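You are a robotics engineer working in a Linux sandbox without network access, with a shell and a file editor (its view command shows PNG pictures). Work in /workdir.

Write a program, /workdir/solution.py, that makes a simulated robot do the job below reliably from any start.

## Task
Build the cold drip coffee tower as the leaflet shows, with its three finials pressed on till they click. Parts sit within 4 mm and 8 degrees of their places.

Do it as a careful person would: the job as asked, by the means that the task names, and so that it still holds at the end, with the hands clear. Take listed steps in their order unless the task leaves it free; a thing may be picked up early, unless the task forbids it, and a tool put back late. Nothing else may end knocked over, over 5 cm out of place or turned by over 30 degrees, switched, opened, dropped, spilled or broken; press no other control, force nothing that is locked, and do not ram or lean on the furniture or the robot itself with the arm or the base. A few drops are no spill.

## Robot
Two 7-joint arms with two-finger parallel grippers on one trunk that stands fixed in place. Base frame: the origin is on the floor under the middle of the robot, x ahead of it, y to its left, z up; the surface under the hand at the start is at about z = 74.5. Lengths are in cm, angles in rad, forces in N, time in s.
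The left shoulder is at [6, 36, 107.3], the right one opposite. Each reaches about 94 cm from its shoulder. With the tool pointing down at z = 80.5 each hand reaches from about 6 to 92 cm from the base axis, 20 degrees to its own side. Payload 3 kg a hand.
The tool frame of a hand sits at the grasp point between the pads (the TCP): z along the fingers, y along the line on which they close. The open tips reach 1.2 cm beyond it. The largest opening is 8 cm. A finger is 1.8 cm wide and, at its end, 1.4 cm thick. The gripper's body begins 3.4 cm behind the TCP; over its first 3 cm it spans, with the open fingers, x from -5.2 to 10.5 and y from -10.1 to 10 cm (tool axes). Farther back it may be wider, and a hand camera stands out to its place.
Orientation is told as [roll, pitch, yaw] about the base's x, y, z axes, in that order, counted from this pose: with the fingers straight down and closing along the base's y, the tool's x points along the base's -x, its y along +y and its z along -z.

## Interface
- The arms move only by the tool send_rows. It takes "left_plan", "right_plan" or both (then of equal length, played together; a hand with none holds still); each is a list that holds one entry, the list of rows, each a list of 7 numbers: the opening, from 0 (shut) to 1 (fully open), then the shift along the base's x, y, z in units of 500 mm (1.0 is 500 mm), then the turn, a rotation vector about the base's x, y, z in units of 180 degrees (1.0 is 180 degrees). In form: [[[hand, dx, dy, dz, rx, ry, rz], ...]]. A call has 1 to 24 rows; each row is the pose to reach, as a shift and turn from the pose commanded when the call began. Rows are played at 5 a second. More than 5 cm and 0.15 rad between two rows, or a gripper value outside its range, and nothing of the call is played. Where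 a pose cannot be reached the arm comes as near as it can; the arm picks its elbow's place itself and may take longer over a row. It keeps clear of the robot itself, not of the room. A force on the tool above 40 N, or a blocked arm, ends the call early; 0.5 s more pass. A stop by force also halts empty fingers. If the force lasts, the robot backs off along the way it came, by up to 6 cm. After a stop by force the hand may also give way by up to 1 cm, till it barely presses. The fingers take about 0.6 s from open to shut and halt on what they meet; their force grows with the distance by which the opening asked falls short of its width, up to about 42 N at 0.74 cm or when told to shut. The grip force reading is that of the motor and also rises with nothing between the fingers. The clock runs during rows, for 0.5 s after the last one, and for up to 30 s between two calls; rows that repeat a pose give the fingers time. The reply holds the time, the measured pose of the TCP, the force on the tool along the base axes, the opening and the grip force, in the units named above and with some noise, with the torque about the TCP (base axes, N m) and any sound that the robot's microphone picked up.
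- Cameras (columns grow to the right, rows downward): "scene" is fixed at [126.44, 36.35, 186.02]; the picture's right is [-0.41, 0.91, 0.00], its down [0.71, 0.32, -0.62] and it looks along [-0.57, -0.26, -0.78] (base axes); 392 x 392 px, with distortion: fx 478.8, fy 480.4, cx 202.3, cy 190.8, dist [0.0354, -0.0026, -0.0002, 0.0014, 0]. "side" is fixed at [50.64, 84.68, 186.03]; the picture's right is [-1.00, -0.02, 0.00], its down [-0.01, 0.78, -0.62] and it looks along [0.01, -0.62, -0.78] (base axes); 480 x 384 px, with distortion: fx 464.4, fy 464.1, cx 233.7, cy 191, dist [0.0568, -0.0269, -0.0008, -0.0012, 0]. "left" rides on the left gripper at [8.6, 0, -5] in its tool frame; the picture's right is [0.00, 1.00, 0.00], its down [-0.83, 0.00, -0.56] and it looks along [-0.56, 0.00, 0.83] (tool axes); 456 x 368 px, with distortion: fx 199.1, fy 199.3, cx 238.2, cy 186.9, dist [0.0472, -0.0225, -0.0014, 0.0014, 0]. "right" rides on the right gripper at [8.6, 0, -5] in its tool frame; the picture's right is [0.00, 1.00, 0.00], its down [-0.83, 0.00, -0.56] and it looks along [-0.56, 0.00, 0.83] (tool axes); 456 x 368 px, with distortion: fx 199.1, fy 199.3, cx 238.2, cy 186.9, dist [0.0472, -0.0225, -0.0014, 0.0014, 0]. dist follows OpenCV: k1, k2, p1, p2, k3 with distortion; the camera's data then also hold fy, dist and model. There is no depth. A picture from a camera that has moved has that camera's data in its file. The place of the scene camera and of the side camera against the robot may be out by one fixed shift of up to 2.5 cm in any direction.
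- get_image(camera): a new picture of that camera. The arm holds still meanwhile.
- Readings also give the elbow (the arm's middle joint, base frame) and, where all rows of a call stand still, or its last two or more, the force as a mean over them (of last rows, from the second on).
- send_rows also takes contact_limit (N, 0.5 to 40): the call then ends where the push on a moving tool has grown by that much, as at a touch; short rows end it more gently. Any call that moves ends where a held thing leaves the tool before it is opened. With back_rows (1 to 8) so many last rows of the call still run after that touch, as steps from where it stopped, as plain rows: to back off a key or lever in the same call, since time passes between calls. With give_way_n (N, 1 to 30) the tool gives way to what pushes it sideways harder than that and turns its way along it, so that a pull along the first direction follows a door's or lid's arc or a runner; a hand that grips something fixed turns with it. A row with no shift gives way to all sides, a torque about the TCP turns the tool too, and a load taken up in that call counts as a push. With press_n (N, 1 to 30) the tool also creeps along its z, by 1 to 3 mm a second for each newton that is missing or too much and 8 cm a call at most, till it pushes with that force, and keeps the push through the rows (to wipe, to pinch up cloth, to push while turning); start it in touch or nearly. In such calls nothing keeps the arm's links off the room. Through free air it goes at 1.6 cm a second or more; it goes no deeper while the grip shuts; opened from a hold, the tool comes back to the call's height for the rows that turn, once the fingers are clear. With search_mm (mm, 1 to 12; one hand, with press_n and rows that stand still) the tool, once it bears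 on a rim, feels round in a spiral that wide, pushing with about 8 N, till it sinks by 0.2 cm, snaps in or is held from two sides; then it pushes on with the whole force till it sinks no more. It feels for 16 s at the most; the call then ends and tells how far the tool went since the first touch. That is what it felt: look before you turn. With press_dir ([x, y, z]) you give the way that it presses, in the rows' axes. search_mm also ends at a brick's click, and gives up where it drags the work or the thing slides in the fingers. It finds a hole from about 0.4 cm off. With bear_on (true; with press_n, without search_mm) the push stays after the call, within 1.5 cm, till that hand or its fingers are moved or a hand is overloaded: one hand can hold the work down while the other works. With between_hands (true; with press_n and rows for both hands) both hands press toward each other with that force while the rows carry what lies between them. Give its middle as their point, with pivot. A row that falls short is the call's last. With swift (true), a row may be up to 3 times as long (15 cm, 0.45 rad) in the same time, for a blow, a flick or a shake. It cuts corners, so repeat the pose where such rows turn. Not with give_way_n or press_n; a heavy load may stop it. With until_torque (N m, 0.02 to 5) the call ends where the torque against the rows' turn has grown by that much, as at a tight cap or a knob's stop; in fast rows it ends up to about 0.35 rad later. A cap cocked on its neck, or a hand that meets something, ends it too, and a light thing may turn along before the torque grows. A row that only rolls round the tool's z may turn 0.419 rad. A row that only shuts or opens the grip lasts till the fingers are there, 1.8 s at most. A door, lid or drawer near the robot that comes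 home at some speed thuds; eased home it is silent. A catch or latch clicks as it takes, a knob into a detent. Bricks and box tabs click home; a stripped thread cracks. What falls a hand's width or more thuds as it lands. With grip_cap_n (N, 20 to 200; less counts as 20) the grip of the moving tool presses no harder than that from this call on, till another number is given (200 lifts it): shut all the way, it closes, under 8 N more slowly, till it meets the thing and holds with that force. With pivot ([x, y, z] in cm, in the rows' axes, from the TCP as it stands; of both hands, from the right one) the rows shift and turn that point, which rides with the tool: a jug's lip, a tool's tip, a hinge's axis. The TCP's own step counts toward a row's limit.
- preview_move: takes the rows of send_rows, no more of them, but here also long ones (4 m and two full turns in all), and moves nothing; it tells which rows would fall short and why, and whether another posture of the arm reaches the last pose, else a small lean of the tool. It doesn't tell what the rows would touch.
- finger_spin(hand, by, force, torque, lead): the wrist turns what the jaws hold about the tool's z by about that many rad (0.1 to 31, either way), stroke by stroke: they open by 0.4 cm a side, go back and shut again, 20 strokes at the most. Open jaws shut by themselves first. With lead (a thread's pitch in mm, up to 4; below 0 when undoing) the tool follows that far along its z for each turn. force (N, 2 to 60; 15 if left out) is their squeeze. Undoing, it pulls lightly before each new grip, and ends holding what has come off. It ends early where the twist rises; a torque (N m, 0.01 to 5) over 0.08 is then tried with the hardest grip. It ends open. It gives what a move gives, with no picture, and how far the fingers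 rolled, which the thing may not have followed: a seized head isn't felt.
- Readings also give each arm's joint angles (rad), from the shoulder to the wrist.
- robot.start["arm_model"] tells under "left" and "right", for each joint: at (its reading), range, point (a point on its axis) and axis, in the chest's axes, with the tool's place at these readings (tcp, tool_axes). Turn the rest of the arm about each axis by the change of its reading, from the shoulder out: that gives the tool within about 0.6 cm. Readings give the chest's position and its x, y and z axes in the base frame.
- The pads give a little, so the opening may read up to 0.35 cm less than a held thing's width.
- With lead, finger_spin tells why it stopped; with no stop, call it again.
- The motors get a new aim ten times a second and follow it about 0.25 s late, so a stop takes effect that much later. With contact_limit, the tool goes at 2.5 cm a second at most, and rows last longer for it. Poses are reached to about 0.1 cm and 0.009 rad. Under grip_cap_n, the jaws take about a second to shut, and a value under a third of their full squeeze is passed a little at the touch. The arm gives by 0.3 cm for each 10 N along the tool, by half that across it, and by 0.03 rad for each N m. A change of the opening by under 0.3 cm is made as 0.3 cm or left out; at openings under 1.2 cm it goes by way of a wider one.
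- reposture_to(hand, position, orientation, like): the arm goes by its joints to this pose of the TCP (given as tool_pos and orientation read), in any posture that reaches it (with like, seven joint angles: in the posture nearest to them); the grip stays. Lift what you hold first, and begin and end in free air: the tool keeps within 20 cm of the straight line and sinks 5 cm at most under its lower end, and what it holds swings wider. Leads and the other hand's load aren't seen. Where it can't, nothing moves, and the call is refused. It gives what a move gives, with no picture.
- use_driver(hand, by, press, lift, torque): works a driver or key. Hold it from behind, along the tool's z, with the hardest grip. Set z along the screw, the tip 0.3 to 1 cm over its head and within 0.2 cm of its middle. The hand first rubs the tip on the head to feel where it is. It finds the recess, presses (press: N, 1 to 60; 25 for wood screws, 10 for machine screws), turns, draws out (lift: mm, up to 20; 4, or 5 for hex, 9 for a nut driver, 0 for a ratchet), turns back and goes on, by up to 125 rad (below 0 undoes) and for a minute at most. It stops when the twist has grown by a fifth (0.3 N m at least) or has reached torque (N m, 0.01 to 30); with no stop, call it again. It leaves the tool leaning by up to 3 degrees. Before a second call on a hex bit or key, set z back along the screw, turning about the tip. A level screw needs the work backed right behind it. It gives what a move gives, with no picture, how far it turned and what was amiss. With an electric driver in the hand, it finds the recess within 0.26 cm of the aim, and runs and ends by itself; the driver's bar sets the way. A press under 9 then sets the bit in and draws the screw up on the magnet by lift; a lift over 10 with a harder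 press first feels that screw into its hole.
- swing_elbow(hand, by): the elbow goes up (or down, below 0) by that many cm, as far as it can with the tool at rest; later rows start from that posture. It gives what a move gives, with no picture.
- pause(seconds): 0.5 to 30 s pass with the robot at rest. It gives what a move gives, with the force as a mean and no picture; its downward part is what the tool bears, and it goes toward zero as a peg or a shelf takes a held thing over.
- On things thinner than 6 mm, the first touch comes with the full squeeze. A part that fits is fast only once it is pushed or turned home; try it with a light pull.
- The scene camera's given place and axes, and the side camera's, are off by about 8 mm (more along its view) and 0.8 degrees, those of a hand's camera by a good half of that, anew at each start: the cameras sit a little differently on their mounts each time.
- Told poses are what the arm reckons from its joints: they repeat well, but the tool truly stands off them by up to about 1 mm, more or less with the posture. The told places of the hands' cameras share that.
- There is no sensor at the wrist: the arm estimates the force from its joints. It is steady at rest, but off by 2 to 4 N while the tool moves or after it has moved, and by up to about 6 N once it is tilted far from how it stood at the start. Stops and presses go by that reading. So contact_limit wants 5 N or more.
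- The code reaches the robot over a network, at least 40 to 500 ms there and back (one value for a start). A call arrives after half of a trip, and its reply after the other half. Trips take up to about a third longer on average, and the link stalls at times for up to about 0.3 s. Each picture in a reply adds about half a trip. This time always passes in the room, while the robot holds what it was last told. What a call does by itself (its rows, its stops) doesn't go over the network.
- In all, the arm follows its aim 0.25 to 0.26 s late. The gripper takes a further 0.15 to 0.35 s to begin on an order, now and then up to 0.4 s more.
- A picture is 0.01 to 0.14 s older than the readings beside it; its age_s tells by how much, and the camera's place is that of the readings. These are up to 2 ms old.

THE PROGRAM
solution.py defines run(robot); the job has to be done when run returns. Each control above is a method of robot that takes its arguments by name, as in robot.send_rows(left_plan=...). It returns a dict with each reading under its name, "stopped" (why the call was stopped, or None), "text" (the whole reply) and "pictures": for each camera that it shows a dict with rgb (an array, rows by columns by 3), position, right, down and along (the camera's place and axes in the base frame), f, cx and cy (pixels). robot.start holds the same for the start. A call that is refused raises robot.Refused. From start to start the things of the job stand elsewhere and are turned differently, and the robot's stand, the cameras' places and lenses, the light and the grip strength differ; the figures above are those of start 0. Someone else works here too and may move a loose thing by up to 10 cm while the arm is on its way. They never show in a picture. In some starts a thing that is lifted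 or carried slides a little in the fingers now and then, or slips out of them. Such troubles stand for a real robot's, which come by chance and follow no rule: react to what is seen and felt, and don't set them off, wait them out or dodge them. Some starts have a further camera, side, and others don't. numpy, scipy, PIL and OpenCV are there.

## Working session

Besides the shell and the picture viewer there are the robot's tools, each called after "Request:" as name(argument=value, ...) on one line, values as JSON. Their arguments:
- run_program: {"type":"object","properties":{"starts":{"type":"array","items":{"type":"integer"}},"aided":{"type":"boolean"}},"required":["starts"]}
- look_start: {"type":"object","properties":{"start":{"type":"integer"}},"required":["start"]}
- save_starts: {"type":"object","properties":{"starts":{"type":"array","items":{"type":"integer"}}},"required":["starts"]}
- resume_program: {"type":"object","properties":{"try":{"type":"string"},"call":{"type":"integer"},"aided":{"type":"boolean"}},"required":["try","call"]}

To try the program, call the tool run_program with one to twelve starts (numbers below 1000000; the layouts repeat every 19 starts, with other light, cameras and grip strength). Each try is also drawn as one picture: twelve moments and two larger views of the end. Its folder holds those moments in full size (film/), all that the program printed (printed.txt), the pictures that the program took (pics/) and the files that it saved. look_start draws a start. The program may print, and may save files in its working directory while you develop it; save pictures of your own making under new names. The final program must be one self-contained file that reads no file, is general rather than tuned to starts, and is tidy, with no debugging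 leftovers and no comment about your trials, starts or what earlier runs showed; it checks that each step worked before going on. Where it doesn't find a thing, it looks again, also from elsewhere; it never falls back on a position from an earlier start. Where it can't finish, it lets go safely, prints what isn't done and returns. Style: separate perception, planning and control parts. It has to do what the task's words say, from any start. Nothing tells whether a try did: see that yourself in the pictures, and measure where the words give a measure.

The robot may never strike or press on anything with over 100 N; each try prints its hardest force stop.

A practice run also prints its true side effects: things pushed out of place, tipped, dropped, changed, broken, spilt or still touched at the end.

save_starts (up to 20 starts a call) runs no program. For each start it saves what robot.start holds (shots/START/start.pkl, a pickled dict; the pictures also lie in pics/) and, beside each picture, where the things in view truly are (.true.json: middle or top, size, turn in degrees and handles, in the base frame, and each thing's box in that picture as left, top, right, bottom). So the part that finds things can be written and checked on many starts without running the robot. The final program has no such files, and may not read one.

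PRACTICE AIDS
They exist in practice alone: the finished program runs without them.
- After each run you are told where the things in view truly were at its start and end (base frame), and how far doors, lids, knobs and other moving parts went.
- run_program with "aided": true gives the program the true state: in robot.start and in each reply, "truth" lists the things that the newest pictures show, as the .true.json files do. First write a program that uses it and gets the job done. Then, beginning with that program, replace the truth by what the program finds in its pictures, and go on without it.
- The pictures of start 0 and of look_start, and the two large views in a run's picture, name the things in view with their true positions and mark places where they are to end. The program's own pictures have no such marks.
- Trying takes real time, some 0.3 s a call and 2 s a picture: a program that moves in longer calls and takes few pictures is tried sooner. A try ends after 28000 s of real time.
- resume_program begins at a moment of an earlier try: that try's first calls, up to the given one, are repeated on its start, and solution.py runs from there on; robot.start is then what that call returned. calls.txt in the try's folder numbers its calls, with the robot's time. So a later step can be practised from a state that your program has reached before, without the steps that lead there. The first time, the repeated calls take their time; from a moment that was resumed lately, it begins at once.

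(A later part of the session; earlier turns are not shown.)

```bash
cd /workdir && cut -c1-260 src/e_col.py; cat src/f_find.py
```

```text
# ---- Colours -------------------------------------------------------------------------

# Each material is a few bell curves over brightness, red against green and green against
# blue (all logarithmic): material, weight, three means, three spreads, three correlations.
TONES = np.array([
    (TABLE, 0.10, 4.46, 0.368, 0.355, 0.212, 0.071, 0.075, -0.69, -0.61, 0.91),
    (TABLE, 0.31, 4.67, 0.363, 0.392, 0.134, 0.042, 0.064, -0.57, -0.27, 0.75),
    (TABLE, 0.68, 4.80, 0.329, 0.344, 0.099, 0.040, 0.049, -0.49, -0.28, 0.80),
    (TABLE, 2.91, 5.00, 0.291, 0.353, 0.096, 0.044, 0.057, -0.83, -0.53, 0.80),
    (MAT, 0.14, 4.87, 0.216, 0.342, 0.190, 0.055, 0.056, -0.75, -0.73, 0.76),
    (MAT, 1.86, 5.16, 0.149, 0.307, 0.093, 0.025, 0.031, -0.85, -0.81, 0.80),
    (BOARD, 0.16, 4.33, 0.501, 0.428, 0.163, 0.044, 0.060, -0.43, -0.16, 0.74),
    (BOARD, 0.35, 4.51, 0.438, 0.353, 0.131, 0.059, 0.065, -0.52, -0.41, 0.91),
    (BOARD, 0.49, 4.81, 0.308, 0.232, 0.159, 0.070, 0.053, -0.87, -0.76, 0.93),
    (DARK, 0.70, 3.32, 0.712, 0.661, 0.186, 0.072, 0.132, -0.70, 0.48, -0.30),
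    (DARK, 0.30, 3.98, 0.507, 0.615, 0.360, 0.115, 0.264, -0.90, -0.60, 0.65),
    (LIGHT, 0.49, 4.28, 0.478, 0.722, 0.207, 0.039, 0.084, -0.80, -0.84, 0.80),
    (LIGHT, 0.21, 4.74, 0.365, 0.551, 0.235, 0.084, 0.110, -0.95, -0.91, 0.94),
    (BRASS, 0.15, 3.88, 0.573, 1.366, 0.182, 0.080, 0.146, -0.81, 0.01, -0.08),
    (BRASS, 0.15, 4.26, 0.436, 0.863, 0.320, 0.095, 0.261, -0.87, -0.58, 0.47),
    (BRASS, 0.27, 4.65, 0.316, 0.813, 0.268, 0.085, 0.224, -0.92, -0.67, 0.74),
    (BRASS, 0.13, 5.24, 0.111, 0.459, 0.171, 0.067, 0.236, -0.88, -0.81, 0.76),
    (GLASS, 0.08, 4.84, 0.154, 0.399, 0.259, 0.062, 0.126, -0.72, 0.60, -0.37),
    (GLASS, 0.50, 4.89, 0.089, 0.239, 0.100, 0.032, 0.038, -0.23, 0.15, 0.66),
    (GLASS, 0.43, 5.04, 0.061, 0.181, 0.155, 0.025, 0.059, -0.70, -0.88, 0.78),
    (WHITE, 0.17, 5.24, 0.095, 0.184, 0.180, 0.041, 0.072, -0.88, -0.84, 0.91),
    (WHITE, 0.83, 5.46, 0.040, 0.101, 0.057, 0.024, 0.030, -0.24, -0.13, 0.33),
])
TONE_COVARIANCES = np.array([np.outer(t[5:8], t[5:8]) * [[1, t[8], t[9]], [t[8], 1, t[10]], [t[9], t[10], 1]] for t in TONES])
CAST_SPREAD = np.diag([0.12, 0.03, 0.04]) ** 2  # how exposure and white balance vary between pictures


def tone_shares(tones, slack):
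    """How far each bell curve, widened by the slack, accounts for each pixel's tone."""
    covariances = TONE_COVARIANCES + slack
    precisions = np.linalg.inv(covariances)
    means = TONES[:, 2:5] - TONES[:, 2:5].mean(0)
    tones = (tones - TONES[:, 2:5].mean(0)).astype(np.float32)
    pulls = np.einsum("kij,kj->ki", precisions, means)
    levels = np.log(TONES[:, 1]) - 0.5 * np.linalg.slogdet(covariances)[1] - 0.5 * (pulls * means).sum(1)
    terms = np.c_[(tones[:, :, None] * tones[:, None]).reshape(-1, 9), tones]
    exponents = terms @ np.c_[-0.5 * precisions.reshape(-1, 9), pulls].T.astype(np.float32) + levels.astype(np.float32)
    densities = np.exp(np.maximum(exponents, -30))
    return densities / (densities.sum(1, keepdims=True) + 0.3), precisions


def colour_image(view, table_z):
    """For each pixel, the likelihood (0 to 255) of each material."""
    if view.colours is None:
        red, green, blue = np.moveaxis(np.log(cv2.GaussianBlur(view.rgb.astype(np.float32), (0, 0), 0.6) + 10), -1, 0)
        tones = np.dstack([(red + green + blue) / 3, red - green, green - blue])
        pixels = lattice(np.arange(4, view.size[0], 6), np.arange(4, view.size[1], 6)).reshape(-1, 2)
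        rays = view.rays(pixels)
        hits = view.eye + rays * (table_z - view.eye[2]) / np.minimum(rays[:, 2:], -0.01)
        chosen = view.shows(pixels) & (hits[:, 0] > 22) & (hits[:, 0] < 105) & (np.abs(hits[:, 1]) < 65)
        few, cast = tones[pixels[chosen, 1], pixels[chosen, 0]], np.zeros(3)
        trusted = np.isin(TONES[:, 0], (TABLE, MAT, BOARD))
        for slack in (1, 0.5, 0.25, 0.1, 0.05, 0, 0, 0):
            shares, precisions = tone_shares(few - cast, slack * CAST_SPREAD)
            shares = shares * np.where(trusted, 0.02, 0.002)
            cast = np.linalg.solve(np.einsum("k,kij->ij", shares.sum(0), precisions) + np.linalg.inv(CAST_SPREAD),
                                   np.einsum("kij,kj->i", precisions, shares.T @ few - shares.sum(0)[:, None] * TONES[:, 2:5]))
        shares, _ = tone_shares(tones.reshape(-1, 3) - cast, 0.02 * CAST_SPREAD)
        materials = shares @ (255 * (TONES[:, :1] == np.arange(SHADE))).astype(np.float32)
        view.colours = materials.astype(np.uint8).reshape(*tones.shape[:2], SHADE)
    return view.colours


class Evidence:
    """The colours in some views, less those that the known things and the floor account for."""

    def __init__(self, views, bench, known=()):
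        self.views, self.images = views, {}
        for view in views:
            colours = colour_image(view, bench.height)
            old = np.zeros(colours.shape, bool)
            for thing in known:
                for points, materials in thing.patches():
                    old[..., materials] |= self.silhouette(view, points)[..., None]
            if known:
                table = np.concatenate([np.linspace(a, b, 12) for a, b in zip(bench.outline, np.roll(bench.outline, -1, 0))])
                old[~self.silhouette(view, np.c_[table, np.full(len(table), bench.height)], -2), BOARD:] = True
            self.images[view] = np.dstack([colours * ~old, 255 - (colours * old).sum(2, dtype=np.uint8)])

    @staticmethod
    def silhouette(view, points, grow=2):
        """The pixels within the convex hull of some points."""
        local = to_local(view.pose, points)
        local[:, 2] = np.maximum(local[:, 2], 0.05)
        hull = cv2.convexHull((local[:, :2] / local[:, 2:]).astype(np.float32))[:, 0]
        _, hull = cv2.intersectConvexConvex(hull, np.float32([[-1.4, -1.2], [1.4, -1.2], [1.4, 1.2], [-1.4, 1.2]])) if len(hull) > 2 else (0, None)
        mask = np.zeros(view.rgb.shape[:2], np.uint8)
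        if hull is not None:
            rim = np.concatenate([np.linspace(a, b, 6) for a, b in zip(hull[:, 0], np.roll(hull[:, 0], -1, 0))])
            pixels = view.project(to_world(view.pose, np.c_[rim, np.ones(len(rim))])).round().astype(np.int32)
            cv2.fillPoly(mask, [pixels], 1)
            cv2.polylines(mask, [pixels], True, int(grow > 0), 2 * abs(grow))
        return mask > 0

    def at(self, points):
        """The likelihood (0 to 1) of each material at points in space, as a mean over the views."""
        points = points.astype(np.float32)
        total = np.zeros(points.shape[:-1] + (SHADE + 1,), np.float32)
        for view, image in self.images.items():
            pixels = view.project(points)
            shows = view.shows(pixels)
            nearness = np.minimum(30 / np.linalg.norm(points[shows] - view.eye.astype(np.float32), axis=-1), 1.3) ** 2
            total[shows] += sample(image, pixels[shows]) * nearness[:, None]
        return total[..., :SHADE] / (total[..., SHADE:] + 60)


# ---- Finding the table, the mats, the leaflet and the parts ----------------------------

RANDOM = np.random.default_rng(0)


def evolve(score, population, spread, rounds=8, keep=16, children=16):
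    """A random search for the parameters with the highest score."""
    for k in range(rounds + 1):
        values = score(population)
        order = np.argsort(-values)[:keep]
        best, value = population[order[0]], values[order[0]]
        offspring = np.repeat(population[order], children, 0)
        population = np.r_[population[order], offspring + RANDOM.normal(size=offspring.shape) * spread * 0.72 ** k]
    return best, float(value)


def flat_poses(parameters, height):
    """Poses on a level surface from x, y and yaw."""
    return make_pose(parameters[..., :3] * [1, 1, 0] + UP * height, turn(parameters[..., 2:3] * UP))


def find_table(evidence, height):
    grid = lattice(np.arange(10.0, 125), np.arange(-95.0, 96), [height])[:, :, 0]
    colours = evidence.at(grid)
    wood = ndimage.binary_opening(colours[..., TABLE] + colours[..., MAT] + colours[..., BOARD] > 0.55, iterations=2)
    labels, _ = ndimage.label(ndimage.binary_dilation(wood, iterations=2))
    top = wood & (labels == 1 + np.argmax(np.bincount(labels.ravel())[1:]))
    return cv2.convexHull(grid[top][:, :2].astype(np.float32))[:, 0].astype(float)


def find_mats(evidence, bench):
    step, (low, high) = 0.3, (bench.outline.min(0), bench.outline.max(0))
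    grid = lattice(np.arange(low[0], high[0], step), np.arange(low[1], high[1], step), [bench.height + MAT_HEIGHT])[:, :, 0]
    colours = evidence.at(grid)
    contrast = colours[..., MAT] - colours[..., TABLE]
    labels, count = ndimage.label(ndimage.binary_opening((contrast > 0.2) & (bench.inset(grid) > 0), iterations=2))
    side = np.c_[np.ones(30), np.linspace(-0.95, 0.95, 30)]
    rim = np.r_[side, -side, side[:, ::-1], -side[:, ::-1]]

    def score(boxes):
        def band(grow):
            local = np.pad(rim * boxes[:, None, 3:] + grow * np.trunc(rim), ((0, 0), (0, 0), (0, 1)))
            return sample(contrast, (to_world(flat_poses(boxes, 0), local)[..., 1::-1] - low[::-1]) / step).mean(1)
        return band(-0.25) + band(-1.0) - band(0.25) - band(1.0)

    mats = []
    for label in np.flatnonzero(np.bincount(labels.ravel())[1:] * step ** 2 > 120) + 1:
        centre, size, angle = cv2.minAreaRect(grid[labels == label][:, :2].astype(np.float32))
        start = np.array([[*centre, np.radians(angle), size[0] / 2, size[1] / 2]])
        box, _ = evolve(score, start, [0.6, 0.6, 0.04, 0.6, 0.6], rounds=12)
        section = [(-box[3], -1), (box[3], -1), (box[3], MAT_HEIGHT), (-box[3], MAT_HEIGHT)]
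        mats.append(Prism(flat_poses(box, bench.height), section, box[4]))
    return mats


def find_bare(evidence, bench):
    """Places with some flat and empty table or mat around them."""
    low, high = bench.outline.min(0), bench.outline.max(0)
    grid = lattice(np.arange(low[0], high[0]), np.arange(low[1], high[1]), [0.0])[:, :, 0]
    grid[..., 2] = bench.floor(grid)
    colours = evidence.at(grid)
    empty = ndimage.minimum_filter(ndimage.uniform_filter(colours[..., TABLE] + colours[..., MAT], 3), 5) > 0.55
    flat = ndimage.maximum_filter(grid[..., 2], 7) == ndimage.minimum_filter(grid[..., 2], 7)
    return grid[::2, ::2][(empty & flat & (bench.inset(grid) > 7))[::2, ::2]]


def find_leaflet(evidence, bench):
    """The leaflet is a white board that leans back from a front edge on the table."""
    board = np.r_[lattice(np.arange(3.0, 24, 4), np.arange(-18.0, 19, 6)).reshape(-1, 2),
                  lattice([0.8], np.arange(-20.0, 21, 2))[0], lattice(np.arange(2.0, 20, 2), [-20.2, 20.2]).reshape(-1, 2)]
    board = np.c_[0.5 * board[:, 0], board[:, 1], 0.7 + 0.866 * board[:, 0]]
    beside = np.r_[lattice([-1.0], np.arange(-22.0, 23, 2), [0]).reshape(-1, 3),
                   lattice(np.arange(0.0, 8), [-22.0, 22.0], [0]).reshape(-1, 3)]

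    def score(places):
        poses = flat_poses(places, bench.height)
        on, off = (evidence.at(to_world(poses, points)) for points in (board, beside))
        return (on[..., WHITE] - on[..., TABLE]).mean(1) + 0.6 * (off[..., TABLE] - off[..., WHITE]).mean(1)

    places = lattice(np.arange(45.0, 105, 3), np.arange(-48.0, 49, 6), np.arange(-0.8, 0.9, 0.2)).reshape(-1, 3)
    place, value = evolve(score, places, [1.5, 3, 0.08], keep=8, children=8)
    return [Prism(flat_poses(place, bench.height), LEAFLET_SECTION, LEAFLET_HALF_WIDTH + 0.5)] if value > 0.55 else []


class ColourSpace:
    """The materials that the views show at each point of a block of space."""

    def __init__(self, evidence, bench, low, high, step):
        self.low, self.step = np.array(low, float), step
        self.grid = lattice(*[np.arange(a, b, step, dtype=np.float32) for a, b in zip(low, high)])
        self.values = np.stack([evidence.at(layer) for layer in np.moveaxis(self.grid, 2, 0)], 2)
        self.values[bench.inset(self.grid[:, :, 0]) < -1] = 0

    def erase(self, thing, margin):
        """Takes away what a known thing explains."""
        first = np.maximum((thing.centre - thing.reach - margin - self.low) // self.step, 0).astype(int)
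        block = tuple(slice(a, a + int(2 * (thing.reach + margin) / self.step) + 2) for a in first)
        self.values[block][thing.distance(self.grid[block]) < margin] = 0

    def at(self, points, materials):
        cells = np.clip(((points - self.low) / self.step + 0.5).astype(int), 0, np.array(self.values.shape[:3]) - 1)
        return self.values[cells[..., 0], cells[..., 1], cells[..., 2], materials]

    def seeds(self, kind, count):
        """The places that look most like the middle of a part of this kind."""
        width = np.clip(kind.radius * 0.4, 0.4, 3.0) / self.step
        likeness = self.values[..., kind.colour] - 0.5 * (self.values[..., TABLE] + self.values[..., MAT])
        likeness = ndimage.gaussian_filter(likeness, (width, width, min(width, 0.3 * kind.height / self.step)), mode="nearest")
        best, layer = likeness.max(2), likeness.argmax(2)
        peaks = np.argwhere((best == ndimage.maximum_filter(best, int(2 * max(kind.radius, 1.5) / self.step) | 1)) & (best > 0.08))
        peaks = peaks[np.argsort(-best[tuple(peaks.T)])[:count]]
        return [self.grid[i, j, layer[i, j]].astype(float) for i, j in peaks]


def pose_from(kind, centre, axis):
    axes = swing(UP, unit(axis))
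    return make_pose(centre - axes @ kind.middle, axes)


def guesses(kind, seed, space, bench):
    """Poses near a seed in which the part stands, lies or leans and fills the space of its colours."""
    chosen = RANDOM.permutation(np.flatnonzero(kind.colours < SHADE))[:110]
    core = kind.skin[chosen] - min(0.3, kind.height / 4) * kind.normals[chosen]
    shell = (kind.skin + 1.3 * kind.normals)[RANDOM.permutation(len(kind.skin))[:90]]

    def poses(rows):
        axis = unit(rows[..., 3:])
        lift = bench.floor(rows[..., :3]) + kind.rest_height(axis) + rows[..., 2]
        return pose_from(kind, rows[..., :3] * [1, 1, 0] + lift[..., None] * UP, axis)

    def score(rows):
        placed = poses(rows)
        within, around = to_world(placed, core), to_world(placed, shell)
        value = space.at(within, kind.colours[chosen]) - 0.3 * (space.at(within, TABLE) + space.at(within, MAT))
        above = around[..., 2] > bench.height + 0.3
        beside = (space.at(around, kind.colour) * above).sum(1) / (above.sum(1) + 1)
        return value.mean(1) - 0.6 * beside - 0.02 * np.abs(rows[:, 2]) - (rows[:, 2] < -1.1) - (rows[:, 2] > 3)

    found = []
    for lean, wobble in ((0, 0), (0.6, 0.12), (np.pi / 2, 0.12))[:1 if kind in (BASE, HOLDER) else 3]:
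        count = 500 if lean else 150
        axes = np.sin(lean) * heading(RANDOM.uniform(0, 2 * np.pi, count)) + np.cos(lean) * UP
        places = seed[:2] + RANDOM.normal(size=(count, 2)) * 0.3 * kind.radius
        places += axes[:, :2] * RANDOM.uniform(-0.35, 0.35, (count, 1)) * kind.height
        population = np.c_[places, RANDOM.uniform(0, 1.2, count), axes]
        row, value = evolve(score, population, [0.5, 0.5, 0.4, wobble, wobble, wobble], rounds=6, keep=10, children=12)
        found.append((value, poses(row)))
    top = max(value for value, _ in found)
    return [pose for value, pose in found if value > max(0.1, top - 0.15)]


def best_views(centre, views, count):
    """The nearest views that show a place."""
    shown = [view for view in views if view.shows(view.project(centre[None]))[0]]
    return sorted(shown, key=lambda view: np.linalg.norm(view.eye - centre))[:count]


def colour_match(part, views, evidence, things):
    """How far the part shows in its own colours, and its main colour ends at its outline."""
    kind, hits, spills = part.kind, np.zeros((SHADE, 2)), [np.zeros(5)]
    chosen = np.flatnonzero(kind.colours < SHADE)[::max(1, len(kind.skin) // 250)]
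    colours = kind.colours[chosen]
    points, normals = to_world(part.pose, kind.skin[chosen]), kind.normals[chosen] @ part.pose[:3, :3].T
    for view in views:
        image, pixels = evidence.images[view], view.project(points)
        shows = view.shows(pixels) & ((unit(view.eye - points) * normals).sum(1) > 0.3)
        shows[shows] = ~hidden(points[shows], view.eye, [part, *things, *load_of(view)])
        values = sample(image, pixels[shows]) / 255
        matches = values[np.arange(len(values)), colours[shows]] + 0.3 * (1 - values[:, SHADE])
        np.add.at(hits, colours[shows], np.c_[matches, np.ones(len(values))])
        hull = cv2.convexHull(view.project(to_world(part.pose, kind.skin + 0.5 * kind.normals)).astype(np.float32))[:, 0]
        rim = np.concatenate([np.linspace(a, b, 1 + int(np.linalg.norm(a - b)), False) for a, b in zip(hull, np.roll(hull, -1, 0))])
        rim += 1.5 * unit(rim - rim.mean(0))
        spills.append(sample(image, rim[view.shows(rim)])[:, kind.colour] / 255)
    weights = np.sqrt(hits[:, 1])
    match = (hits[:, 0] / (hits[:, 1] + 1e-6)) @ weights / (weights.sum() + 1e-6)
    return float(match * (1 - np.concatenate(spills).mean()) ** 2)


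def with_best_spin(kind, pose, evidence):
    """Turns the base or a deck about its axis to where its three pins or holes show."""
    spins = pose @ spun(np.arange(0, 2 * np.pi / 3, 0.02))
    colours = evidence.at(to_world(spins, PIN_PLACES + UP * (kind.height - (0.6 if kind is BASE else 0))))
    return spins[np.argmin(ndimage.uniform_filter1d(colours[..., BOARD].sum(1), 5, mode="wrap"))]


def variants(kind, pose):
    """A guess, and the other poses that fill about the same space."""
    centre, axis = Part(kind, pose).centre, pose[:3, 2]
    if kind is FINIAL:
        axes = [UP, -UP, *heading(np.arange(6) * np.pi / 3)]
    elif axis[2] < 0.6 and not kind.keyed:
        axes = [axis, -axis]
    else:
        return [pose]
    return [pose_from(kind, centre, other) for other in axes]


def rests(part, bench, things):
    """Whether the part bears on the table, a mat or another thing, and doesn't sink into them."""
    skin = to_world(part.pose, part.kind.skin)
    gap = min([(skin[:, 2] - bench.height).min()] + [thing.distance(skin).min() for thing in bench.mats + things])
    return -0.8 < gap < (1.6 if part.kind is DECK else 0.6)


def examine(kind, pose, evidence, bench, things):
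    """Fits a guess to the views and scores it by edges and colours."""
    views = best_views(Part(kind, pose).centre, evidence.views, 5)
    if len(views) < 2:
        return Part(kind, pose)
    if kind.keyed:
        pose = with_best_spin(kind, pose, evidence)
    lean = 0.01 if kind in (BASE, HOLDER) else 0.15
    motion, edges = fit_parts([Part(kind, pose)], views, things, spring(0.6, [lean, lean, 0.15]))
    part = Part(kind, motion @ pose)
    part.score = float(np.sqrt(edges * colour_match(part, views, evidence, things))) * (1 if rests(part, bench, things) else 0.75)
    return part


def clash(part, thing):
    """Whether the two cannot both be there."""
    def overlap(a, b):
        return (b.distance(to_world(a.pose, a.kind.skin)) < -0.25).mean() > 0.12

    if np.linalg.norm(part.centre - thing.centre) > part.reach + thing.reach:
        return False
    if not isinstance(thing, Part):
        return overlap(part, thing)
    twin = thing.kind is part.kind and np.linalg.norm(part.centre - thing.centre) < 1.2
    return twin or overlap(part, thing) or overlap(thing, part)


def best_set(candidates, wanted):
    """The candidates that fit together and have the highest score in all."""
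    sets = [[]]
    for part in sorted(candidates, key=lambda part: -part.score):
        clashes = {other for other in set(itertools.chain(*sets)) if clash(part, other)}
        sets += [chosen + [part] for chosen in sets
                 if not clashes.intersection(chosen) and sum(other.kind is part.kind for other in chosen) < wanted[part.kind]]
        sets = sorted(sets, key=lambda chosen: -sum(other.score - LEAST_SCORE for other in chosen))[:200]
    return sets[0]


def find_parts(wanted, views, bench, known, low, high, height=15):
    """Looks between two corners of the table for parts, given as kinds with counts, beside the known things."""
    found, space = [], None
    for group in SEARCH_ORDER:
        kinds, things, candidates = [kind for kind in group if wanted.get(kind)], known + found, []
        if not kinds:
            continue
        evidence = Evidence(views, bench, things)
        if space is None or (found and found[-1].kind in (BASE, DECK)):
            space = ColourSpace(evidence, bench, [*low, bench.height + 0.4], [*high, bench.height + height], 0.6)
        for thing in things:
            space.erase(thing, 0.4 if isinstance(thing, Part) else 1.5)
        for kind in kinds:
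            for seed in space.seeds(kind, wanted[kind] + 3):
                poses = guesses(kind, seed, space, bench)
                poses = [other for pose in poses[:1 if kind is FINIAL else 3] for other in variants(kind, pose)]
                candidates += [examine(kind, pose, evidence, bench, things) for pose in poses]
        found += best_set([part for part in candidates if part.score > LEAST_SCORE
                           and not any(clash(part, other) for other in things)], wanted)
    return found


LEAST_SCORE, SURE_SCORE = 0.35, 0.55
SEARCH_ORDER = [(BASE, DECK), (SHORT_POST, LONG_POST, HOLDER), (CARAFE, GROUNDS_GLASS, FLASK), (STONE, LID), (FINIAL,)]
CONTENTS = {BASE: 1, DECK: 2, SHORT_POST: 3, LONG_POST: 3, CARAFE: 1, GROUNDS_GLASS: 1, FLASK: 1, STONE: 1, LID: 1, FINIAL: 3}


def survey_bench(views, height):
    bench = Bench(height)
    evidence = Evidence(views, bench)
    bench.outline = find_table(evidence, height)
    bench.mats, bench.fixtures = find_mats(evidence, bench), find_leaflet(evidence, bench)
    bench.bare = find_bare(evidence, bench)
    found = find_parts({**CONTENTS, HOLDER: 2}, views, bench, bench.things(), bench.outline.min(0), bench.outline.max(0))
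    bench.parts = [part for part in found if part.kind is not HOLDER]
    bench.fixtures += [part for part in found if part.kind is HOLDER]
    return bench
```

```bash
cd /workdir && cat src/g_track.py src/h_kin.py src/i_clear.py
```

```text
# ---- Following known parts -------------------------------------------------------------

def levelled(part, views, bench, things):
    """A part that stands or lies nearly flat does so exactly; fits what is then left free."""
    kind, axis = part.kind, part.axis
    flat = max((UP, unit(axis * [1, 1, 0])), key=lambda other: other @ axis)
    if angle_between(flat, axis) > max(0.05, 0.3 / kind.reach):
        return part
    axes, centre = swing(axis, flat) @ part.pose[:3, :3], part.centre
    height = bench.floor(centre) + kind.rest_height(flat)
    on_floor = abs(centre[2] - height) < 0.45
    pose = make_pose(np.r_[centre[:2], height if on_floor else centre[2]] - axes @ kind.middle, axes)
    stiffness = spring([0.3, 0.3, 1e-3 if on_floor else 0.3], [1e-4, 1e-4, 0.05])
    return Part(kind, fit_parts([Part(kind, pose)], views, things, stiffness)[0] @ pose, part.score)


def find_again(part, views, bench):
    """The part as close views show it near where it was taken to be, or None."""
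    kind, things = part.kind, bench.things(part)
    evidence = Evidence(views, bench, things)
    best = examine(kind, part.pose, evidence, bench, things)
    if kind is FINIAL or best.score < SURE_SCORE:
        candidates = [examine(kind, pose, evidence, bench, things) for pose in variants(kind, best.pose)]
        if max(other.score for other in candidates + [best]) < SURE_SCORE:
            reach = kind.reach + 11
            candidates += find_parts({kind: 1}, views, bench, things, part.centre[:2] - reach, part.centre[:2] + reach)
        best = max(candidates + [best], key=lambda other: other.score)
    return levelled(best, views, bench, things) if best.score > LEAST_SCORE else None


def is_gone(part, views, bench):
    """Whether the views show bare table or mat where the part should be."""
    kind, bare = part.kind, []
    chosen = np.flatnonzero(kind.colours < SHADE)[::max(1, len(kind.skin) // 120)]
    points, normals = to_world(part.pose, kind.skin[chosen]), kind.normals[chosen] @ part.pose[:3, :3].T
    for view in views:
        pixels = view.project(points)
        shows = view.shows(pixels) & ((unit(view.eye - points) * normals).sum(1) > 0.5)
        shows &= np.linalg.norm(view.eye - points, axis=1) < 45
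        shows[shows] = ~hidden(points[shows], view.eye, bench.things() + load_of(view))
        bare.append(sample(colour_image(view, bench.height), pixels[shows])[:, [TABLE, MAT]].sum(1) / 255)
    bare = np.concatenate(bare)
    return len(bare) > len(chosen) / 3 and bare.mean() > 0.6


def squared_up(load):
    """Closing jaws bring a part's axis into the plane midway between them."""
    if load.kind is DECK:
        origin = load.pose[:3, 3] * [0.5, 1, 1]
        return Part(DECK, make_pose(origin, swing(load.axis, unit(load.axis * [1, 0, 1])) @ load.pose[:3, :3]))
    held_at = -load.pose[:3, 3] @ load.axis
    axes = swing(load.axis, unit(load.axis * [1, 0, 1])) @ load.pose[:3, :3]
    return Part(load.kind, make_pose((load.pose[:3, 3] + held_at * load.axis) * [1, 0, 1] - held_at * axes[:, 2], axes))


def fit_load(load, views, things):
    """How a part sits in the hand."""
    if load.kind is DECK:
        stiffness = spring([0.15, 0.15, 0.1], [0.01, 0.02, 0.03], -load.centre)
    else:
        stiffness = spring([0.05, 0.02, 0.05], [0.003, 0.01, 0.003], -load.centre)
    motion, share = fit_parts([load], views, things, stiffness, carriers=[view.tool for view in views])
    return Part(load.kind, motion @ load.pose, share)


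def fit_tower(tower, seat, views, bench):
    """Corrects the tower as a whole, then the parts that will guide the next one. Gives how well it fits."""
    parts = tower.parts()
    stiffness = spring([0.5, 0.5, 0.1], [1e-4, 1e-4, 0.03])
    motion, share = fit_parts(parts, views, bench.things(*parts), stiffness)
    for part in parts:
        part.pose = motion @ part.pose
    for guide in [other.part for other in seat.supports if other.part and other is not tower.foot]:
        stiffness = spring([0.04, 0.04, 0.01], 1e-4)
        guide.pose = fit_parts([guide], views, bench.things(guide), stiffness, FINE)[0] @ guide.pose
    return share


def guide_points(tower, seat):
    """Points on what the next part has to meet, to aim the camera at."""
    ring = heading(np.arange(12) * np.pi / 6)
    bottom = tower.goal(seat)[:3, 3]
    if seat.kind is DECK:
        return np.concatenate([guide.part.pose[:3, 3] + guide.kind.height * UP + 0.3 * ring[::3] for guide in seat.supports])
    radius = min(seat.kind.radius, 3.0)
    return np.r_[bottom + seat.entry * UP + 0.5 * radius * ring[::2], bottom + seat.entry * UP + radius * ring]


# ======================================================================================
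# Planning
# ======================================================================================

# ---- Kinematics ----------------------------------------------------------------------

EASY_POSTURE = np.array([0.2, 0.0, 0.0, 2.1, 0.0, 1.15, -0.8])


class Chain:
    """The joints of one arm. All methods work on many postures at once."""

    def __init__(self, model, chest):
        self.zero = np.array(model["at"], float)
        self.limits = np.array(model["range"], float).T + [[0.06], [-0.06]]
        self.points = to_world(chest, np.array(model["point"], float))
        self.axes = unit(model["axis"]) @ chest[:3, :3].T
        self.tool = chest @ make_pose(model["tcp"], Rotation.from_matrix(np.transpose(model["tool_axes"])).as_matrix())
        self.crosses = np.cross(np.eye(3), self.axes[:, None])
        self.shoulder = self.points[1]

    def forward(self, joints):
        """The points and axes of the joints, and the tool's pose."""
        angles = (joints - self.zero)[..., None, None]
        turns = np.eye(3) + np.sin(angles) * self.crosses + (1 - np.cos(angles)) * (self.crosses @ self.crosses)
        links = make_pose(self.points - (turns @ self.points[..., None])[..., 0], turns)
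        for k in range(1, 7):
            links[:, k] = links[:, k - 1] @ links[:, k]
        points = (links[..., :3, :3] @ self.points[..., None])[..., 0] + links[..., :3, 3]
        return points, (links[..., :3, :3] @ self.axes[..., None])[..., 0], links[:, 6] @ self.tool

    def solve(self, targets, joints, steps, ease=0.0):
        """Postures that reach the targets from the given ones, and whether they do."""
        for step in range(steps + 1):
            points, axes, tools = self.forward(joints)
            error = np.c_[(targets[:, :3, 3] - tools[:, :3, 3]) / 30,
                          rotvec(targets[:, :3, :3] @ tools[:, :3, :3].transpose(0, 2, 1))]
            if step == steps:
                return joints, np.linalg.norm(error, axis=1) < 0.012
            columns = np.concatenate([np.cross(axes, tools[:, None, :3, 3] - points) / 30, axes], 2)
            drift = (ease if step < steps - 3 else 0) * (EASY_POSTURE - joints) * [1, 0, 1, 0, 0.3, 0, 0]
            error = error - (columns * drift[..., None]).sum(1)
            change = drift + (columns @ np.linalg.solve(columns.transpose(0, 2, 1) @ columns + 2e-3 * np.eye(6), error[..., None]))[..., 0]
            joints = np.clip(joints + change / np.maximum(1, np.abs(change).max(1, keepdims=True) / 0.5), *self.limits)

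    def reach(self, targets):
        """Postures with the elbow up for targets anywhere, and whether they get there."""
        joints = np.tile(EASY_POSTURE, (len(targets), 1))
        _, axes, tools = self.forward(joints[:1])
        bearings = [np.arctan2(*(poses[:, 1::-1, 3] - self.shoulder[1::-1]).T) for poses in (targets, tools)]
        joints[:, 0] += (bearings[0] - bearings[1]) * axes[0, 0, 2]
        _, axes, tools = self.forward(joints)
        joints[:, 6] += twist_between(tools, targets) * np.sign(axes[0, 6] @ tools[0, :3, 2])
        return self.solve(targets, np.clip(joints, *self.limits), 14, ease=0.2)

    def follow(self, paths, joints):
        """The postures along paths of equal length, and whether each path can be followed."""
        track, able = [np.tile(joints, (len(paths), 1))], np.ones(len(paths), bool)
        for poses in paths.transpose(1, 0, 2, 3):
            joints, reached = self.solve(poses, track[-1], 3)
            able &= reached
            track.append(joints)
        return np.stack(track[1:], 1), able

    def strain(self, joints):
        """How near the postures come to a joint's limit, a stretched arm or a straight wrist."""
        margin = np.minimum(joints - self.limits[0], self.limits[1] - joints)
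        return (np.maximum(0, 1 - margin / 0.35) ** 2).sum(-1) + np.maximum(0, 1 - (joints[..., 3] - 0.5) / 0.6) ** 2 \
            + np.maximum(0, 1 - joints[..., 5] / 0.5) ** 2 + np.maximum(0, np.abs(joints[..., 4]) - 1.2) ** 2


def twist_between(start, end):
    """The turn about the tool's z that is left when its z has been swung from one pose to the other."""
    swung = swing(start[..., :3, 2], end[..., :3, 2]) @ start[..., :3, :3]
    return np.arctan2((swung[..., 1] * end[..., :3, 0]).sum(-1), (swung[..., 0] * end[..., :3, 0]).sum(-1))


def path_through(start, end, corners=(), laps=0, count=None, stride=4.0):
    """Poses along straight lines through the corners; the tool turns between the first corner and the last."""
    points = np.array([start[:3, 3], *corners, end[:3, 3]])
    twist = twist_between(start, end) + 2 * np.pi * laps
    lean = rotvec(swing(start[:3, 2], end[:3, 2]))
    lengths = np.r_[0, np.cumsum(np.linalg.norm(np.diff(points, axis=0), axis=1) + 1e-3)]
    turned = np.interp(lengths, lengths[[1, -2] if len(corners) else [0, -1]], [0, 1])
    efforts = np.maximum(np.diff(lengths) / stride, np.diff(turned) * (abs(twist) + np.linalg.norm(lean)) / 0.13)
    marks = np.r_[0, np.cumsum(np.ceil(efforts))]
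    rows = np.linspace(0, marks[-1], (count or int(marks[-1])) + 1)[1:]
    shares = np.interp(rows, marks, turned)[:, None]
    positions = np.stack([np.interp(rows, marks, points[:, k]) for k in range(3)], 1)
    return make_pose(positions, turn(shares * lean) @ start[:3, :3] @ turn(shares * twist * UP))


# ---- Keeping clear -------------------------------------------------------------------

FAR = 3.0  # gaps wider than this are all the same


def spheres(xs, ys, depths, radius):
    """A block of spheres in the tool's frame: x, y, z and radius. Depths count back from the TCP."""
    return lattice(xs, ys, -np.array(depths), [radius]).reshape(-1, 4)


HAND_BODY = np.concatenate([
    spheres([-1.0, 1.0], np.linspace(-9.3, 9.3, 12), [4.4], 1.35),  # palm
    spheres([-1.1, 1.1], np.linspace(-8.3, 8.3, 6), [7.8], 2.6),
    spheres([0.0], [-8.5, 8.5], [11.0], 3.6),  # cable
    spheres([-3.9], [-2.4, 0, 2.4], [5.4, 7.0], 1.8),  # box opposite the camera
    spheres([9.0], [-0.9, 0.9], [6.5], 2.5),  # camera
    spheres([5.5], [0.0], [8.2], 2.0),
    np.c_[5.5 * heading(np.arange(8) * np.pi / 4) - 13.5 * UP, np.full(8, 3.6)],  # flange
    spheres([0.0], [0.0], [20.7], 6.5),
])


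def finger_spheres(gap):
    return np.concatenate([block for side in (-1, 1) for block in (
        spheres([-0.7, 0, 0.7], side * (gap / 2 + np.array([0.2, 1.25])), [-1.0, -0.3, 0.4], 0.3),
        spheres([0.0], side * (gap / 2 + np.array([0.95, 1.3])), [1.3], 0.95),
        spheres([0.0], side * (gap / 2 + np.array([0.95, 1.8])), [2.6], 0.95))])


def hand_spheres(gap, load=None):
    """The hand at an opening, and the part in it."""
    blocks = [HAND_BODY, finger_spheres(gap)]
    if load:
        skin = load.kind.skin[::1 + len(load.kind.skin) // 90]
        blocks.append(np.c_[to_world(load.pose, skin), np.zeros(len(skin))])
    return np.concatenate(blocks)


def gaps_to(points, radii, things, table_z):
    """For each set of spheres, its gap to the table and to each thing."""
    points, radii = points.astype(np.float32), np.asarray(radii, np.float32)
    low, high = (points - radii[:, None]).min(1), (points + radii[:, None]).max(1)
    gaps = np.full((len(points), 1 + len(things)), FAR)
    gaps[:, 0] = low[:, 2] - table_z
    for k, thing in enumerate(things, 1):
        near = np.linalg.norm(np.clip(thing.centre, low, high) - thing.centre, axis=1) < thing.reach + FAR
        if near.any():
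            gaps[near, k] = (thing.distance(points[near]) - radii).min(1)
    return np.minimum(gaps, FAR)


def hand_gaps(tools, hand, things, table_z):
    return gaps_to(to_world(tools, hand[:, :3]), hand[:, 3], things, table_z)


def arm_gaps(chain, joints, things, table_z):
    """How far the forearm stays from all things, and from the robot's own trunk."""
    points = chain.forward(joints)[0]
    forearm = points[:, 4:5] + np.array([[0], [0.25], [0.5], [1]]) * (points[:, 3:4] - points[:, 4:5])
    trunk = np.hypot(np.maximum(points[:, 4, 0] - 8, 0), np.maximum(np.abs(points[:, 4, 1]) - 12, 0)) - 10
    return np.minimum(gaps_to(forearm, [7.5, 7, 7, 7.5], things, table_z).min(1), trunk)


def posture_costs(chain, tools, things, table_z):
    """How awkward it is for an arm to reach each pose; infinite where it can't."""
    if not len(tools):
        return np.zeros(0)
    joints, able = chain.reach(tools)
    gaps = arm_gaps(chain, joints, things, table_z)
    across = np.maximum(0, -np.sign(chain.shoulder[1]) * tools[:, 1, 3])
    costs = 1.5 * chain.strain(joints) + 2 * np.exp(-gaps) + 0.03 * across + 0.03 * (joints[:, 6] - EASY_POSTURE[6]) ** 2
    return np.where(able & (gaps > 0) & (across < 26), costs, np.inf)


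# ---- Paths ---------------------------------------------------------------------------

RISES = (0, 4, 9, 15, 22, 31)
CEILING = 134.0


def path_shapes(start, end, home):
    """Corners for paths that go up, across and down, straight or bent towards the arm's home."""
    for up, down in itertools.product(RISES, RISES):
        first, last = start + up * UP, end + down * UP
        slope = abs(first[2] - last[2])
        if max(first[2], last[2]) < max(CEILING, start[2] + 1, end[2] + 1) and (slope < 7 or 0 in (up, down) or up == 4):
            yield [first, last]
            if np.linalg.norm((first - last)[:2]) > 15:
                middle = 0.35 * (first + last) + 0.3 * home
                yield [first, np.r_[middle[:2], max(first[2], last[2])], last]


def routes(chain, joints, start, end, hand, things, table_z, then=None):
    """Paths that keep the hand and the arm clear and from which the arm can go on, the best first."""
    home = chain.shoulder * [0, 0.7, 1] + 45 * EX
    twist = twist_between(start, end)
    shapes = [(corners, laps) for corners in path_shapes(start[:3, 3], end[:3, 3], home)
              for laps in ((0, -np.sign(twist)) if abs(twist) > 0.5 else (0,))]
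    rough = np.array([path_through(start, end, corners, laps, 20) for corners, laps in shapes])
    onward = path_through(end, end if then is None else then, count=2)
    tracks, able = chain.follow(np.concatenate([rough, np.broadcast_to(onward, (len(rough), 2, 4, 4))], 1), joints)
    able &= arm_gaps(chain, tracks.reshape(-1, 7), things, table_z).reshape(len(rough), -1).min(1) > -0.5
    strains = chain.strain(tracks)
    paths = {k: path_through(start, end, *shapes[k]) for k in np.flatnonzero(able)}
    queue = sorted((len(path) + 5 * strains[k].max() + 10 * strains[k, -1], k, False) for k, path in paths.items())
    at_ends = hand_gaps(np.array([start, end]), hand, things, table_z)
    while queue:
        cost, k, rated = heapq.heappop(queue)
        if rated:
            yield paths[k]
            continue
        dense = path_through(start, end, *shapes[k], 2 * len(paths[k]))
        gaps = hand_gaps(dense, hand, things, table_z)
        away = [np.linalg.norm(dense[:, :3, 3] - pose[:3, 3], axis=1)[:, None] for pose in (start, end)]
        wanted = np.minimum(FAR, np.minimum(at_ends[0] + 0.25 * away[0], at_ends[1] + 0.25 * away[1]))
        if (gaps > np.minimum(wanted - 0.4, 0.4)).all():
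            heapq.heappush(queue, (cost + 4 * (np.maximum(wanted - gaps, 0).max(1) ** 2).sum(), k, True))


# ---- Places to look from ---------------------------------------------------------------

def viewpoints(chain, axes, targets, hand, load, things, table_z, count, earlier=()):
    """Tool poses with these axes from which the camera sees the targets well and from different sides."""
    camera, centre = axes @ CAMERA_IN_TOOL[:3, :3], targets.mean(0)
    rays = unit(lattice(np.linspace(-0.6, 0.6, 5), [-0.6, -0.35, -0.1, 0.12], [1.0]).reshape(-1, 3)) @ camera.T
    eyes = (centre - np.multiply.outer([12.0, 15, 18, 22, 26, 31, 37], rays)).reshape(-1, 3)
    tools = make_pose(eyes - axes @ CAMERA_IN_TOOL[:3, 3], axes)
    free = hand_gaps(tools, hand, things, table_z).min(1) > 2
    eyes, tools = eyes[free], tools[free]
    costs = posture_costs(chain, tools, things, table_z)
    values = np.zeros(len(eyes))
    for k in np.flatnonzero(costs < 6):
        local = (targets - eyes[k]) @ camera
        across, down = local[:, :2].T / np.maximum(local[:, 2], 0.1)
        screens = things + ([Part(load.kind, tools[k] @ load.pose)] if load else [])
        shown = (np.abs(across) < 1.05) & (down > -0.86) & (down < 0.27) & ~hidden(targets, eyes[k], screens)
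        values[k] = shown.mean() ** 1.5 / np.linalg.norm(eyes[k] - centre) / (1 + 0.2 * costs[k])
    chosen, used = [], list(earlier)
    while len(chosen) < count and values.any():
        parallax = [angle_between(unit(eyes - centre), unit(eye - centre)) for eye in used]
        best = np.argmax(values * np.min([np.full(len(eyes), 0.75)] + parallax, 0))
        chosen.append(tools[best])
        used.append(eyes[best])
        values[best] = 0
    return chosen
```

```bash
cd /workdir && cat src/j_plan.py src/k_arm.py
```

```text
# ---- Grips and moves -----------------------------------------------------------------

LIFT = 4.0  # how far a part is raised straight up from where it was
DECK_SPAN = 5.8  # from the hole in a deck's middle to its rim


def open_gap(kind):
    """The opening with which the hand comes to a part and leaves it."""
    return 7.2 if kind is DECK else min(8.0, kind.grips[0][1] + 2.0)


def grip_width(kind):
    return DECK_SPAN if kind is DECK else kind.grips[0][1]


@functools.lru_cache(maxsize=None)
def grips_of(kind):
    """The ways to hold a part, as poses of the tool in the part's frame, and their costs."""
    if kind is DECK:
        grips = [make_pose(4.85 * heading(np.pi / 3) + height * UP, tool_axes(np.pi / 3 + quarter))
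                 for height in (0.65, 1.35) for quarter in (-np.pi / 2, np.pi / 2)]
        return np.array(grips), np.array([0, 0, 1, 1.0])
    grips, costs = [], []
    for (rank, (height, width)), slant, back in itertools.product(enumerate(kind.grips), range(-165, 181, 15), (0, 0.45, 0.7)):
        axes = tool_axes(0, np.radians(slant))
        grip = make_pose(height * UP - back * axes[:, 2], axes)
        hand = np.concatenate([HAND_BODY, finger_spheres(width + 0.3), finger_spheres(open_gap(kind))])
        skin = to_local(grip, kind.skin)
        on_palm = (np.abs(skin[:, 0]) < 2.2) & (skin[:, 2] < -3.15)
        if (kind.distance(to_world(grip, hand[:, :3])) - hand[:, 3]).min() > -0.12 and not on_palm.any():
            grips.append(grip)
            costs.append(0.3 * rank + 0.8 * back + 0.3 * (slant != 0))
    return np.array(grips), np.array(costs)


def spins_of(kind, pose):
    """The poses in which a part takes up the same space as in this one."""
    if kind.keyed:
        return pose @ spun(np.arange(3) * 2 * np.pi / 3)
    level = np.arctan2(pose[2, 1], pose[2, 0]) if abs(pose[2, 2]) < 0.999 else -np.arctan2(pose[1, 0], pose[0, 0])
    return pose @ spun(level + np.arange(24) * np.pi / 12)


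def rate_grips(kind, grips, pose, things, table_z, chains):
    """The tool's pose for each grip and spin of a part, and its cost for each arm."""
    tools = spins_of(kind, pose) @ grips[:, None]
    flat, hand = tools.reshape(-1, 4, 4), hand_spheres(open_gap(kind))
    lean = angle_between(flat[:, :3, 2], -UP)
    chosen = np.flatnonzero(lean < 1.65)
    chosen = chosen[hand_gaps(flat[chosen], hand, [], table_z)[:, 0] > 0]
    gaps = hand_gaps(flat[chosen], hand, things, table_z)
    chosen, gaps = chosen[gaps.min(1) > 0], gaps[gaps.min(1) > 0]
    gaps = np.minimum(gaps, hand_gaps(shifted(flat[chosen], LIFT * UP), hand, things, table_z))
    chosen, gaps = chosen[gaps.min(1) > 0], gaps[gaps.min(1) > 0]
    plain = 0.8 * lean[chosen] + 0.6 * lean[chosen] ** 2 + (1.5 * np.exp(-gaps / 0.4) + 0.5 * np.exp(-gaps)).sum(1)
    costs = np.full((len(chains), len(flat)), np.inf)
    for row, chain in zip(costs, chains):
        row[chosen] = plain + posture_costs(chain, flat[chosen], things, table_z)
    return tools, costs.reshape(len(chains), *tools.shape[:2])


def retreat_of(kind, grip):
    """How far the hand has to draw back from a grip till the fingertips are well clear of the part."""
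    return 3.2 - min(to_local(grip, kind.skin)[:, 2].min(), 0)


def drawn_back(tool, distance):
    return shifted(tool, -distance * tool[:3, 2])


@dataclass
class Move:
    """One pick and place."""
    cost: float = np.inf
    arm: int = 0
    take: np.ndarray = None  # the tool's pose at the pick
    goal: np.ndarray = None  # the part's pose at the end
    seat: Seat = None  # None where the part is only put by


class Planner:
    """Finds the moves that bring a part into the tower, among the things that stand round it."""

    FAIR_COST = 9.0

    def __init__(self, part, seats, tower, bench, chains, favour, coming=()):
        """The favour is a cost for each arm; the things that are coming will stand there when the part goes in."""
        self.part, self.tower, self.bench, self.chains = part, tower, bench, chains
        self.things = bench.obstacles(part)
        self.grips, self.grip_costs = grips_of(part.kind)
        self.later = self.things + list(coming)
        self.tools, self.takes = self.rate(part.pose, self.things)
        self.takes = self.takes + self.grip_costs[:, None] + np.asarray(favour)[:, None, None]
        self.puts = {seat: self.rate(tower.goal(seat), self.later)[1].min(2) for seat in seats}

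    def rate(self, pose, things):
        return rate_grips(self.part.kind, self.grips, pose, things, self.bench.height, self.chains)

    def move_to(self, goal, puts, seat=None):
        """The cheapest way to a goal, given what each grip costs there."""
        totals = self.takes + puts[..., None]
        arm, grip, spin = np.unravel_index(np.argmin(totals), totals.shape)
        return Move(totals[arm, grip, spin], arm, self.tools[grip, spin], goal, seat)

    def direct(self):
        moves = [self.move_to(self.tower.goal(seat), puts, seat) for seat, puts in self.puts.items()]
        return min(moves, key=lambda move: move.cost)

    def onward_cost(self, pose):
        """What it will cost to bring the part into the tower from a pose."""
        takes = self.rate(pose, self.later)[1].min(2) + self.grip_costs
        return min((takes + puts).min() for puts in self.puts.values())

    def free_spots(self, count):
        """Bare places within easy reach, with room for the hand, not far from the part."""
        bare = self.bench.bare[self.tower.distance(self.bench.bare) > 20]
        room = np.full(len(bare), 14.0)
        for thing in self.bench.stands + self.bench.things(self.part):
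            room = np.minimum(room, np.min([thing.distance(bare + UP * height) + spare
                                            for height, spare in ((1, 4), (6, 0), (12, 0))], 0))
        stretch = np.abs(np.hypot(bare[:, 0] - 6, np.abs(bare[:, 1]) - 36) - 47)
        values = room - 0.25 * np.maximum(stretch - 10, 0) - 0.07 * np.linalg.norm(bare - self.part.centre, axis=1)
        values[room < self.part.reach + 5] = -np.inf
        for _ in range(count):
            if len(bare) and np.isfinite(values.max()):
                spot = bare[np.argmax(values)]
                values[np.linalg.norm(bare - spot, axis=1) < 14] = -np.inf
                yield spot

    def rest_poses(self, spot):
        """How the part may be let go at a spot: the pose, the pose it will settle in, and a cost."""
        kind, headings = self.part.kind, heading(np.arange(8) * np.pi / 4)
        choices = [] if kind in (GROUNDS_GLASS, FLASK) else [(UP, UP, 0)]
        if kind in (GROUNDS_GLASS, FLASK, FINIAL, SHORT_POST, LONG_POST):
            choices += [(level, level, 1) for level in headings]
        if kind is FINIAL:
            choices += [(unit(level - 0.3 * UP), level, 2) for level in headings]
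            choices += [(unit(UP + 0.3 * level), UP, 1.5) for level in headings]
        for axis, settled, cost in choices:
            yield *[pose_from(kind, spot + kind.rest_height(a) * UP, a) for a in (axis, settled)], cost

    def by_way_of_a_rest(self):
        """The move to a place from which the part goes in more easily; the cost includes going on from there."""
        best = Move()
        for spot in self.free_spots(4):
            for pose, settled, cost in self.rest_poses(spot):
                move = self.move_to(pose, self.rate(pose, self.things)[1].min(2))
                if move.cost + cost < best.cost:
                    move.cost += cost + min(self.onward_cost(settled), 30)
                    best = min(best, move, key=lambda move: move.cost)
                if best.cost < 1.3 * self.FAIR_COST:
                    return best
            if best.cost < 2 * self.FAIR_COST:
                break
        return best

    def best(self):
        move = self.direct()
        if move.cost < self.FAIR_COST or not np.isfinite(self.takes).any():
            return move
        return min(move, self.by_way_of_a_rest(), key=lambda move: move.cost)


def placements(load, goal, tool, chain, things, table_z):
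    """The tool poses that bring a held part to a goal, the best first."""
    tools, costs = rate_grips(load.kind, inverse(load.pose)[None], goal, things, table_z, [chain])
    tools, costs = tools[0], costs[0, 0] + 0.1 * np.abs(twist_between(tool, tools[0]))
    return [tools[k] for k in np.argsort(costs) if np.isfinite(costs[k])]


def aligned(load, goal, tool):
    """The tool pose nearest to the given one that puts the held part at the goal."""
    axes = swing((tool @ load.pose)[:3, 2], goal[:3, 2]) @ (tool @ load.pose)[:3, :3]
    if load.kind.keyed:
        axes = max(spins_of(load.kind, goal)[:, :3, :3], key=lambda other: np.trace(other.T @ axes))
    return make_pose(goal[:3, 3], axes) @ inverse(load.pose)


# ======================================================================================
# Control
# ======================================================================================

class Mishap(Exception):
    """Something went otherwise than planned; the step may be tried again."""


class Arm:
    """One arm with its gripper and its camera."""

    WIDEST = 8.0

    def __init__(self, robot, side):
        self.robot, self.side, self.sign = robot, side, 1 if side == "left" else -1
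        chest = make_pose(robot.start["chest position"], np.transpose(robot.start["chest axes"]))
        self.chain = Chain(robot.start["arm_model"][side], chest)
        self.mount = np.eye(4)  # how the camera sits against its told place
        self.offset = np.zeros(3)  # from the tool's reading to its place as the camera's data give it
        self.opening, self.load, self.snaps = 1.0, None, 0
        self.read(robot.start)

    def read(self, reply):
        axes = Rotation.from_euler("xyz", reply[f"{self.side}_orientation"]).as_matrix() @ TOOL_DOWN
        self.pose = make_pose(reply[f"{self.side}_tool_pos"] + self.offset, axes)
        self.joints = np.array(reply[f"{self.side}_joint angles"])
        self.force = np.array(reply[f"{self.side}_force"])
        self.gap = reply[f"{self.side}_finger_gap"]
        self.snaps += any(line.startswith("heard") and ("snap" in line or "click" in line)
                          for line in reply["text"].splitlines())
        return reply["stopped"]

    def rows(self, path, origin):
        shifts, turns = path[:, :3, 3] - origin[:3, 3], rotvec(path[:, :3, :3] @ origin[:3, :3].T)
        return np.c_[np.full(len(path), self.opening), shifts / 50, turns / np.pi]

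    def send(self, rows, **options):
        """Plays rows and tells why they were stopped, if they were."""
        stopped = self.read(self.robot.send_rows(**{f"{self.side}_plan": [np.asarray(rows).tolist()]}, **options))
        if self.load and self.opening == 0 and self.gap < grip_width(self.load.kind) - 0.7:
            raise Mishap(f"the {self.load.kind.name} slipped out of the {self.side} hand")
        return stopped

    def stand(self, count=1, **options):
        return self.send([[self.opening, 0, 0, 0, 0, 0, 0]] * count, **options)

    def play(self, path, **options):
        origin = self.pose
        while len(path):
            rows = self.rows(path[:23], origin)
            steps = np.pi * np.linalg.norm(np.diff(rows[:, 4:], axis=0), axis=1)
            count = 1 + int(np.argmax(np.r_[steps > 0.148, True]))
            stopped = self.send(np.r_[rows[:count], rows[count - 1:count]], **options)
            if stopped:
                return stopped
            origin, path = path[count - 1], path[count:]
        return None

    def go(self, pose, stride=4.0, **options):
        """Goes straight to a pose, by the stride in each row."""
        return self.play(path_through(self.pose, pose, stride=stride), **options)

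    def is_at(self, pose, within=0.5):
        return np.linalg.norm(self.pose[:3, 3] - pose[:3, 3]) < within \
            and np.linalg.norm(rotvec(self.pose[:3, :3] @ pose[:3, :3].T)) < within / 10

    def can_follow(self, path):
        few = path[np.unique(np.linspace(0, len(path) - 1, 24).round().astype(int))]
        reply = self.robot.preview_move(**{f"{self.side}_plan": [self.rows(few, self.pose).tolist()]})
        return "fall short" not in reply["text"]

    def set_gap(self, gap):
        if self.opening != gap / self.WIDEST:
            self.opening = gap / self.WIDEST
            self.stand()

    def reposture(self, pose):
        """Goes to a pose by the joints, into an easy posture."""
        orientation = Rotation.from_matrix(pose[:3, :3] @ TOOL_DOWN).as_euler("xyz")
        like = self.chain.reach(pose[None])[0][0]
        self.read(self.robot.reposture_to(hand=self.side, position=pose[:3, 3].tolist(),
                                          orientation=orientation.tolist(), like=like.tolist()))

    def look(self):
        picture = self.robot.get_image(camera=self.side)["pictures"][self.side]
        view = View(picture, self.mount, self.gap, self.load)
        self.offset = self.offset + view.tool[:3, 3] - self.pose[:3, 3]
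        self.pose = view.tool
        return view
```

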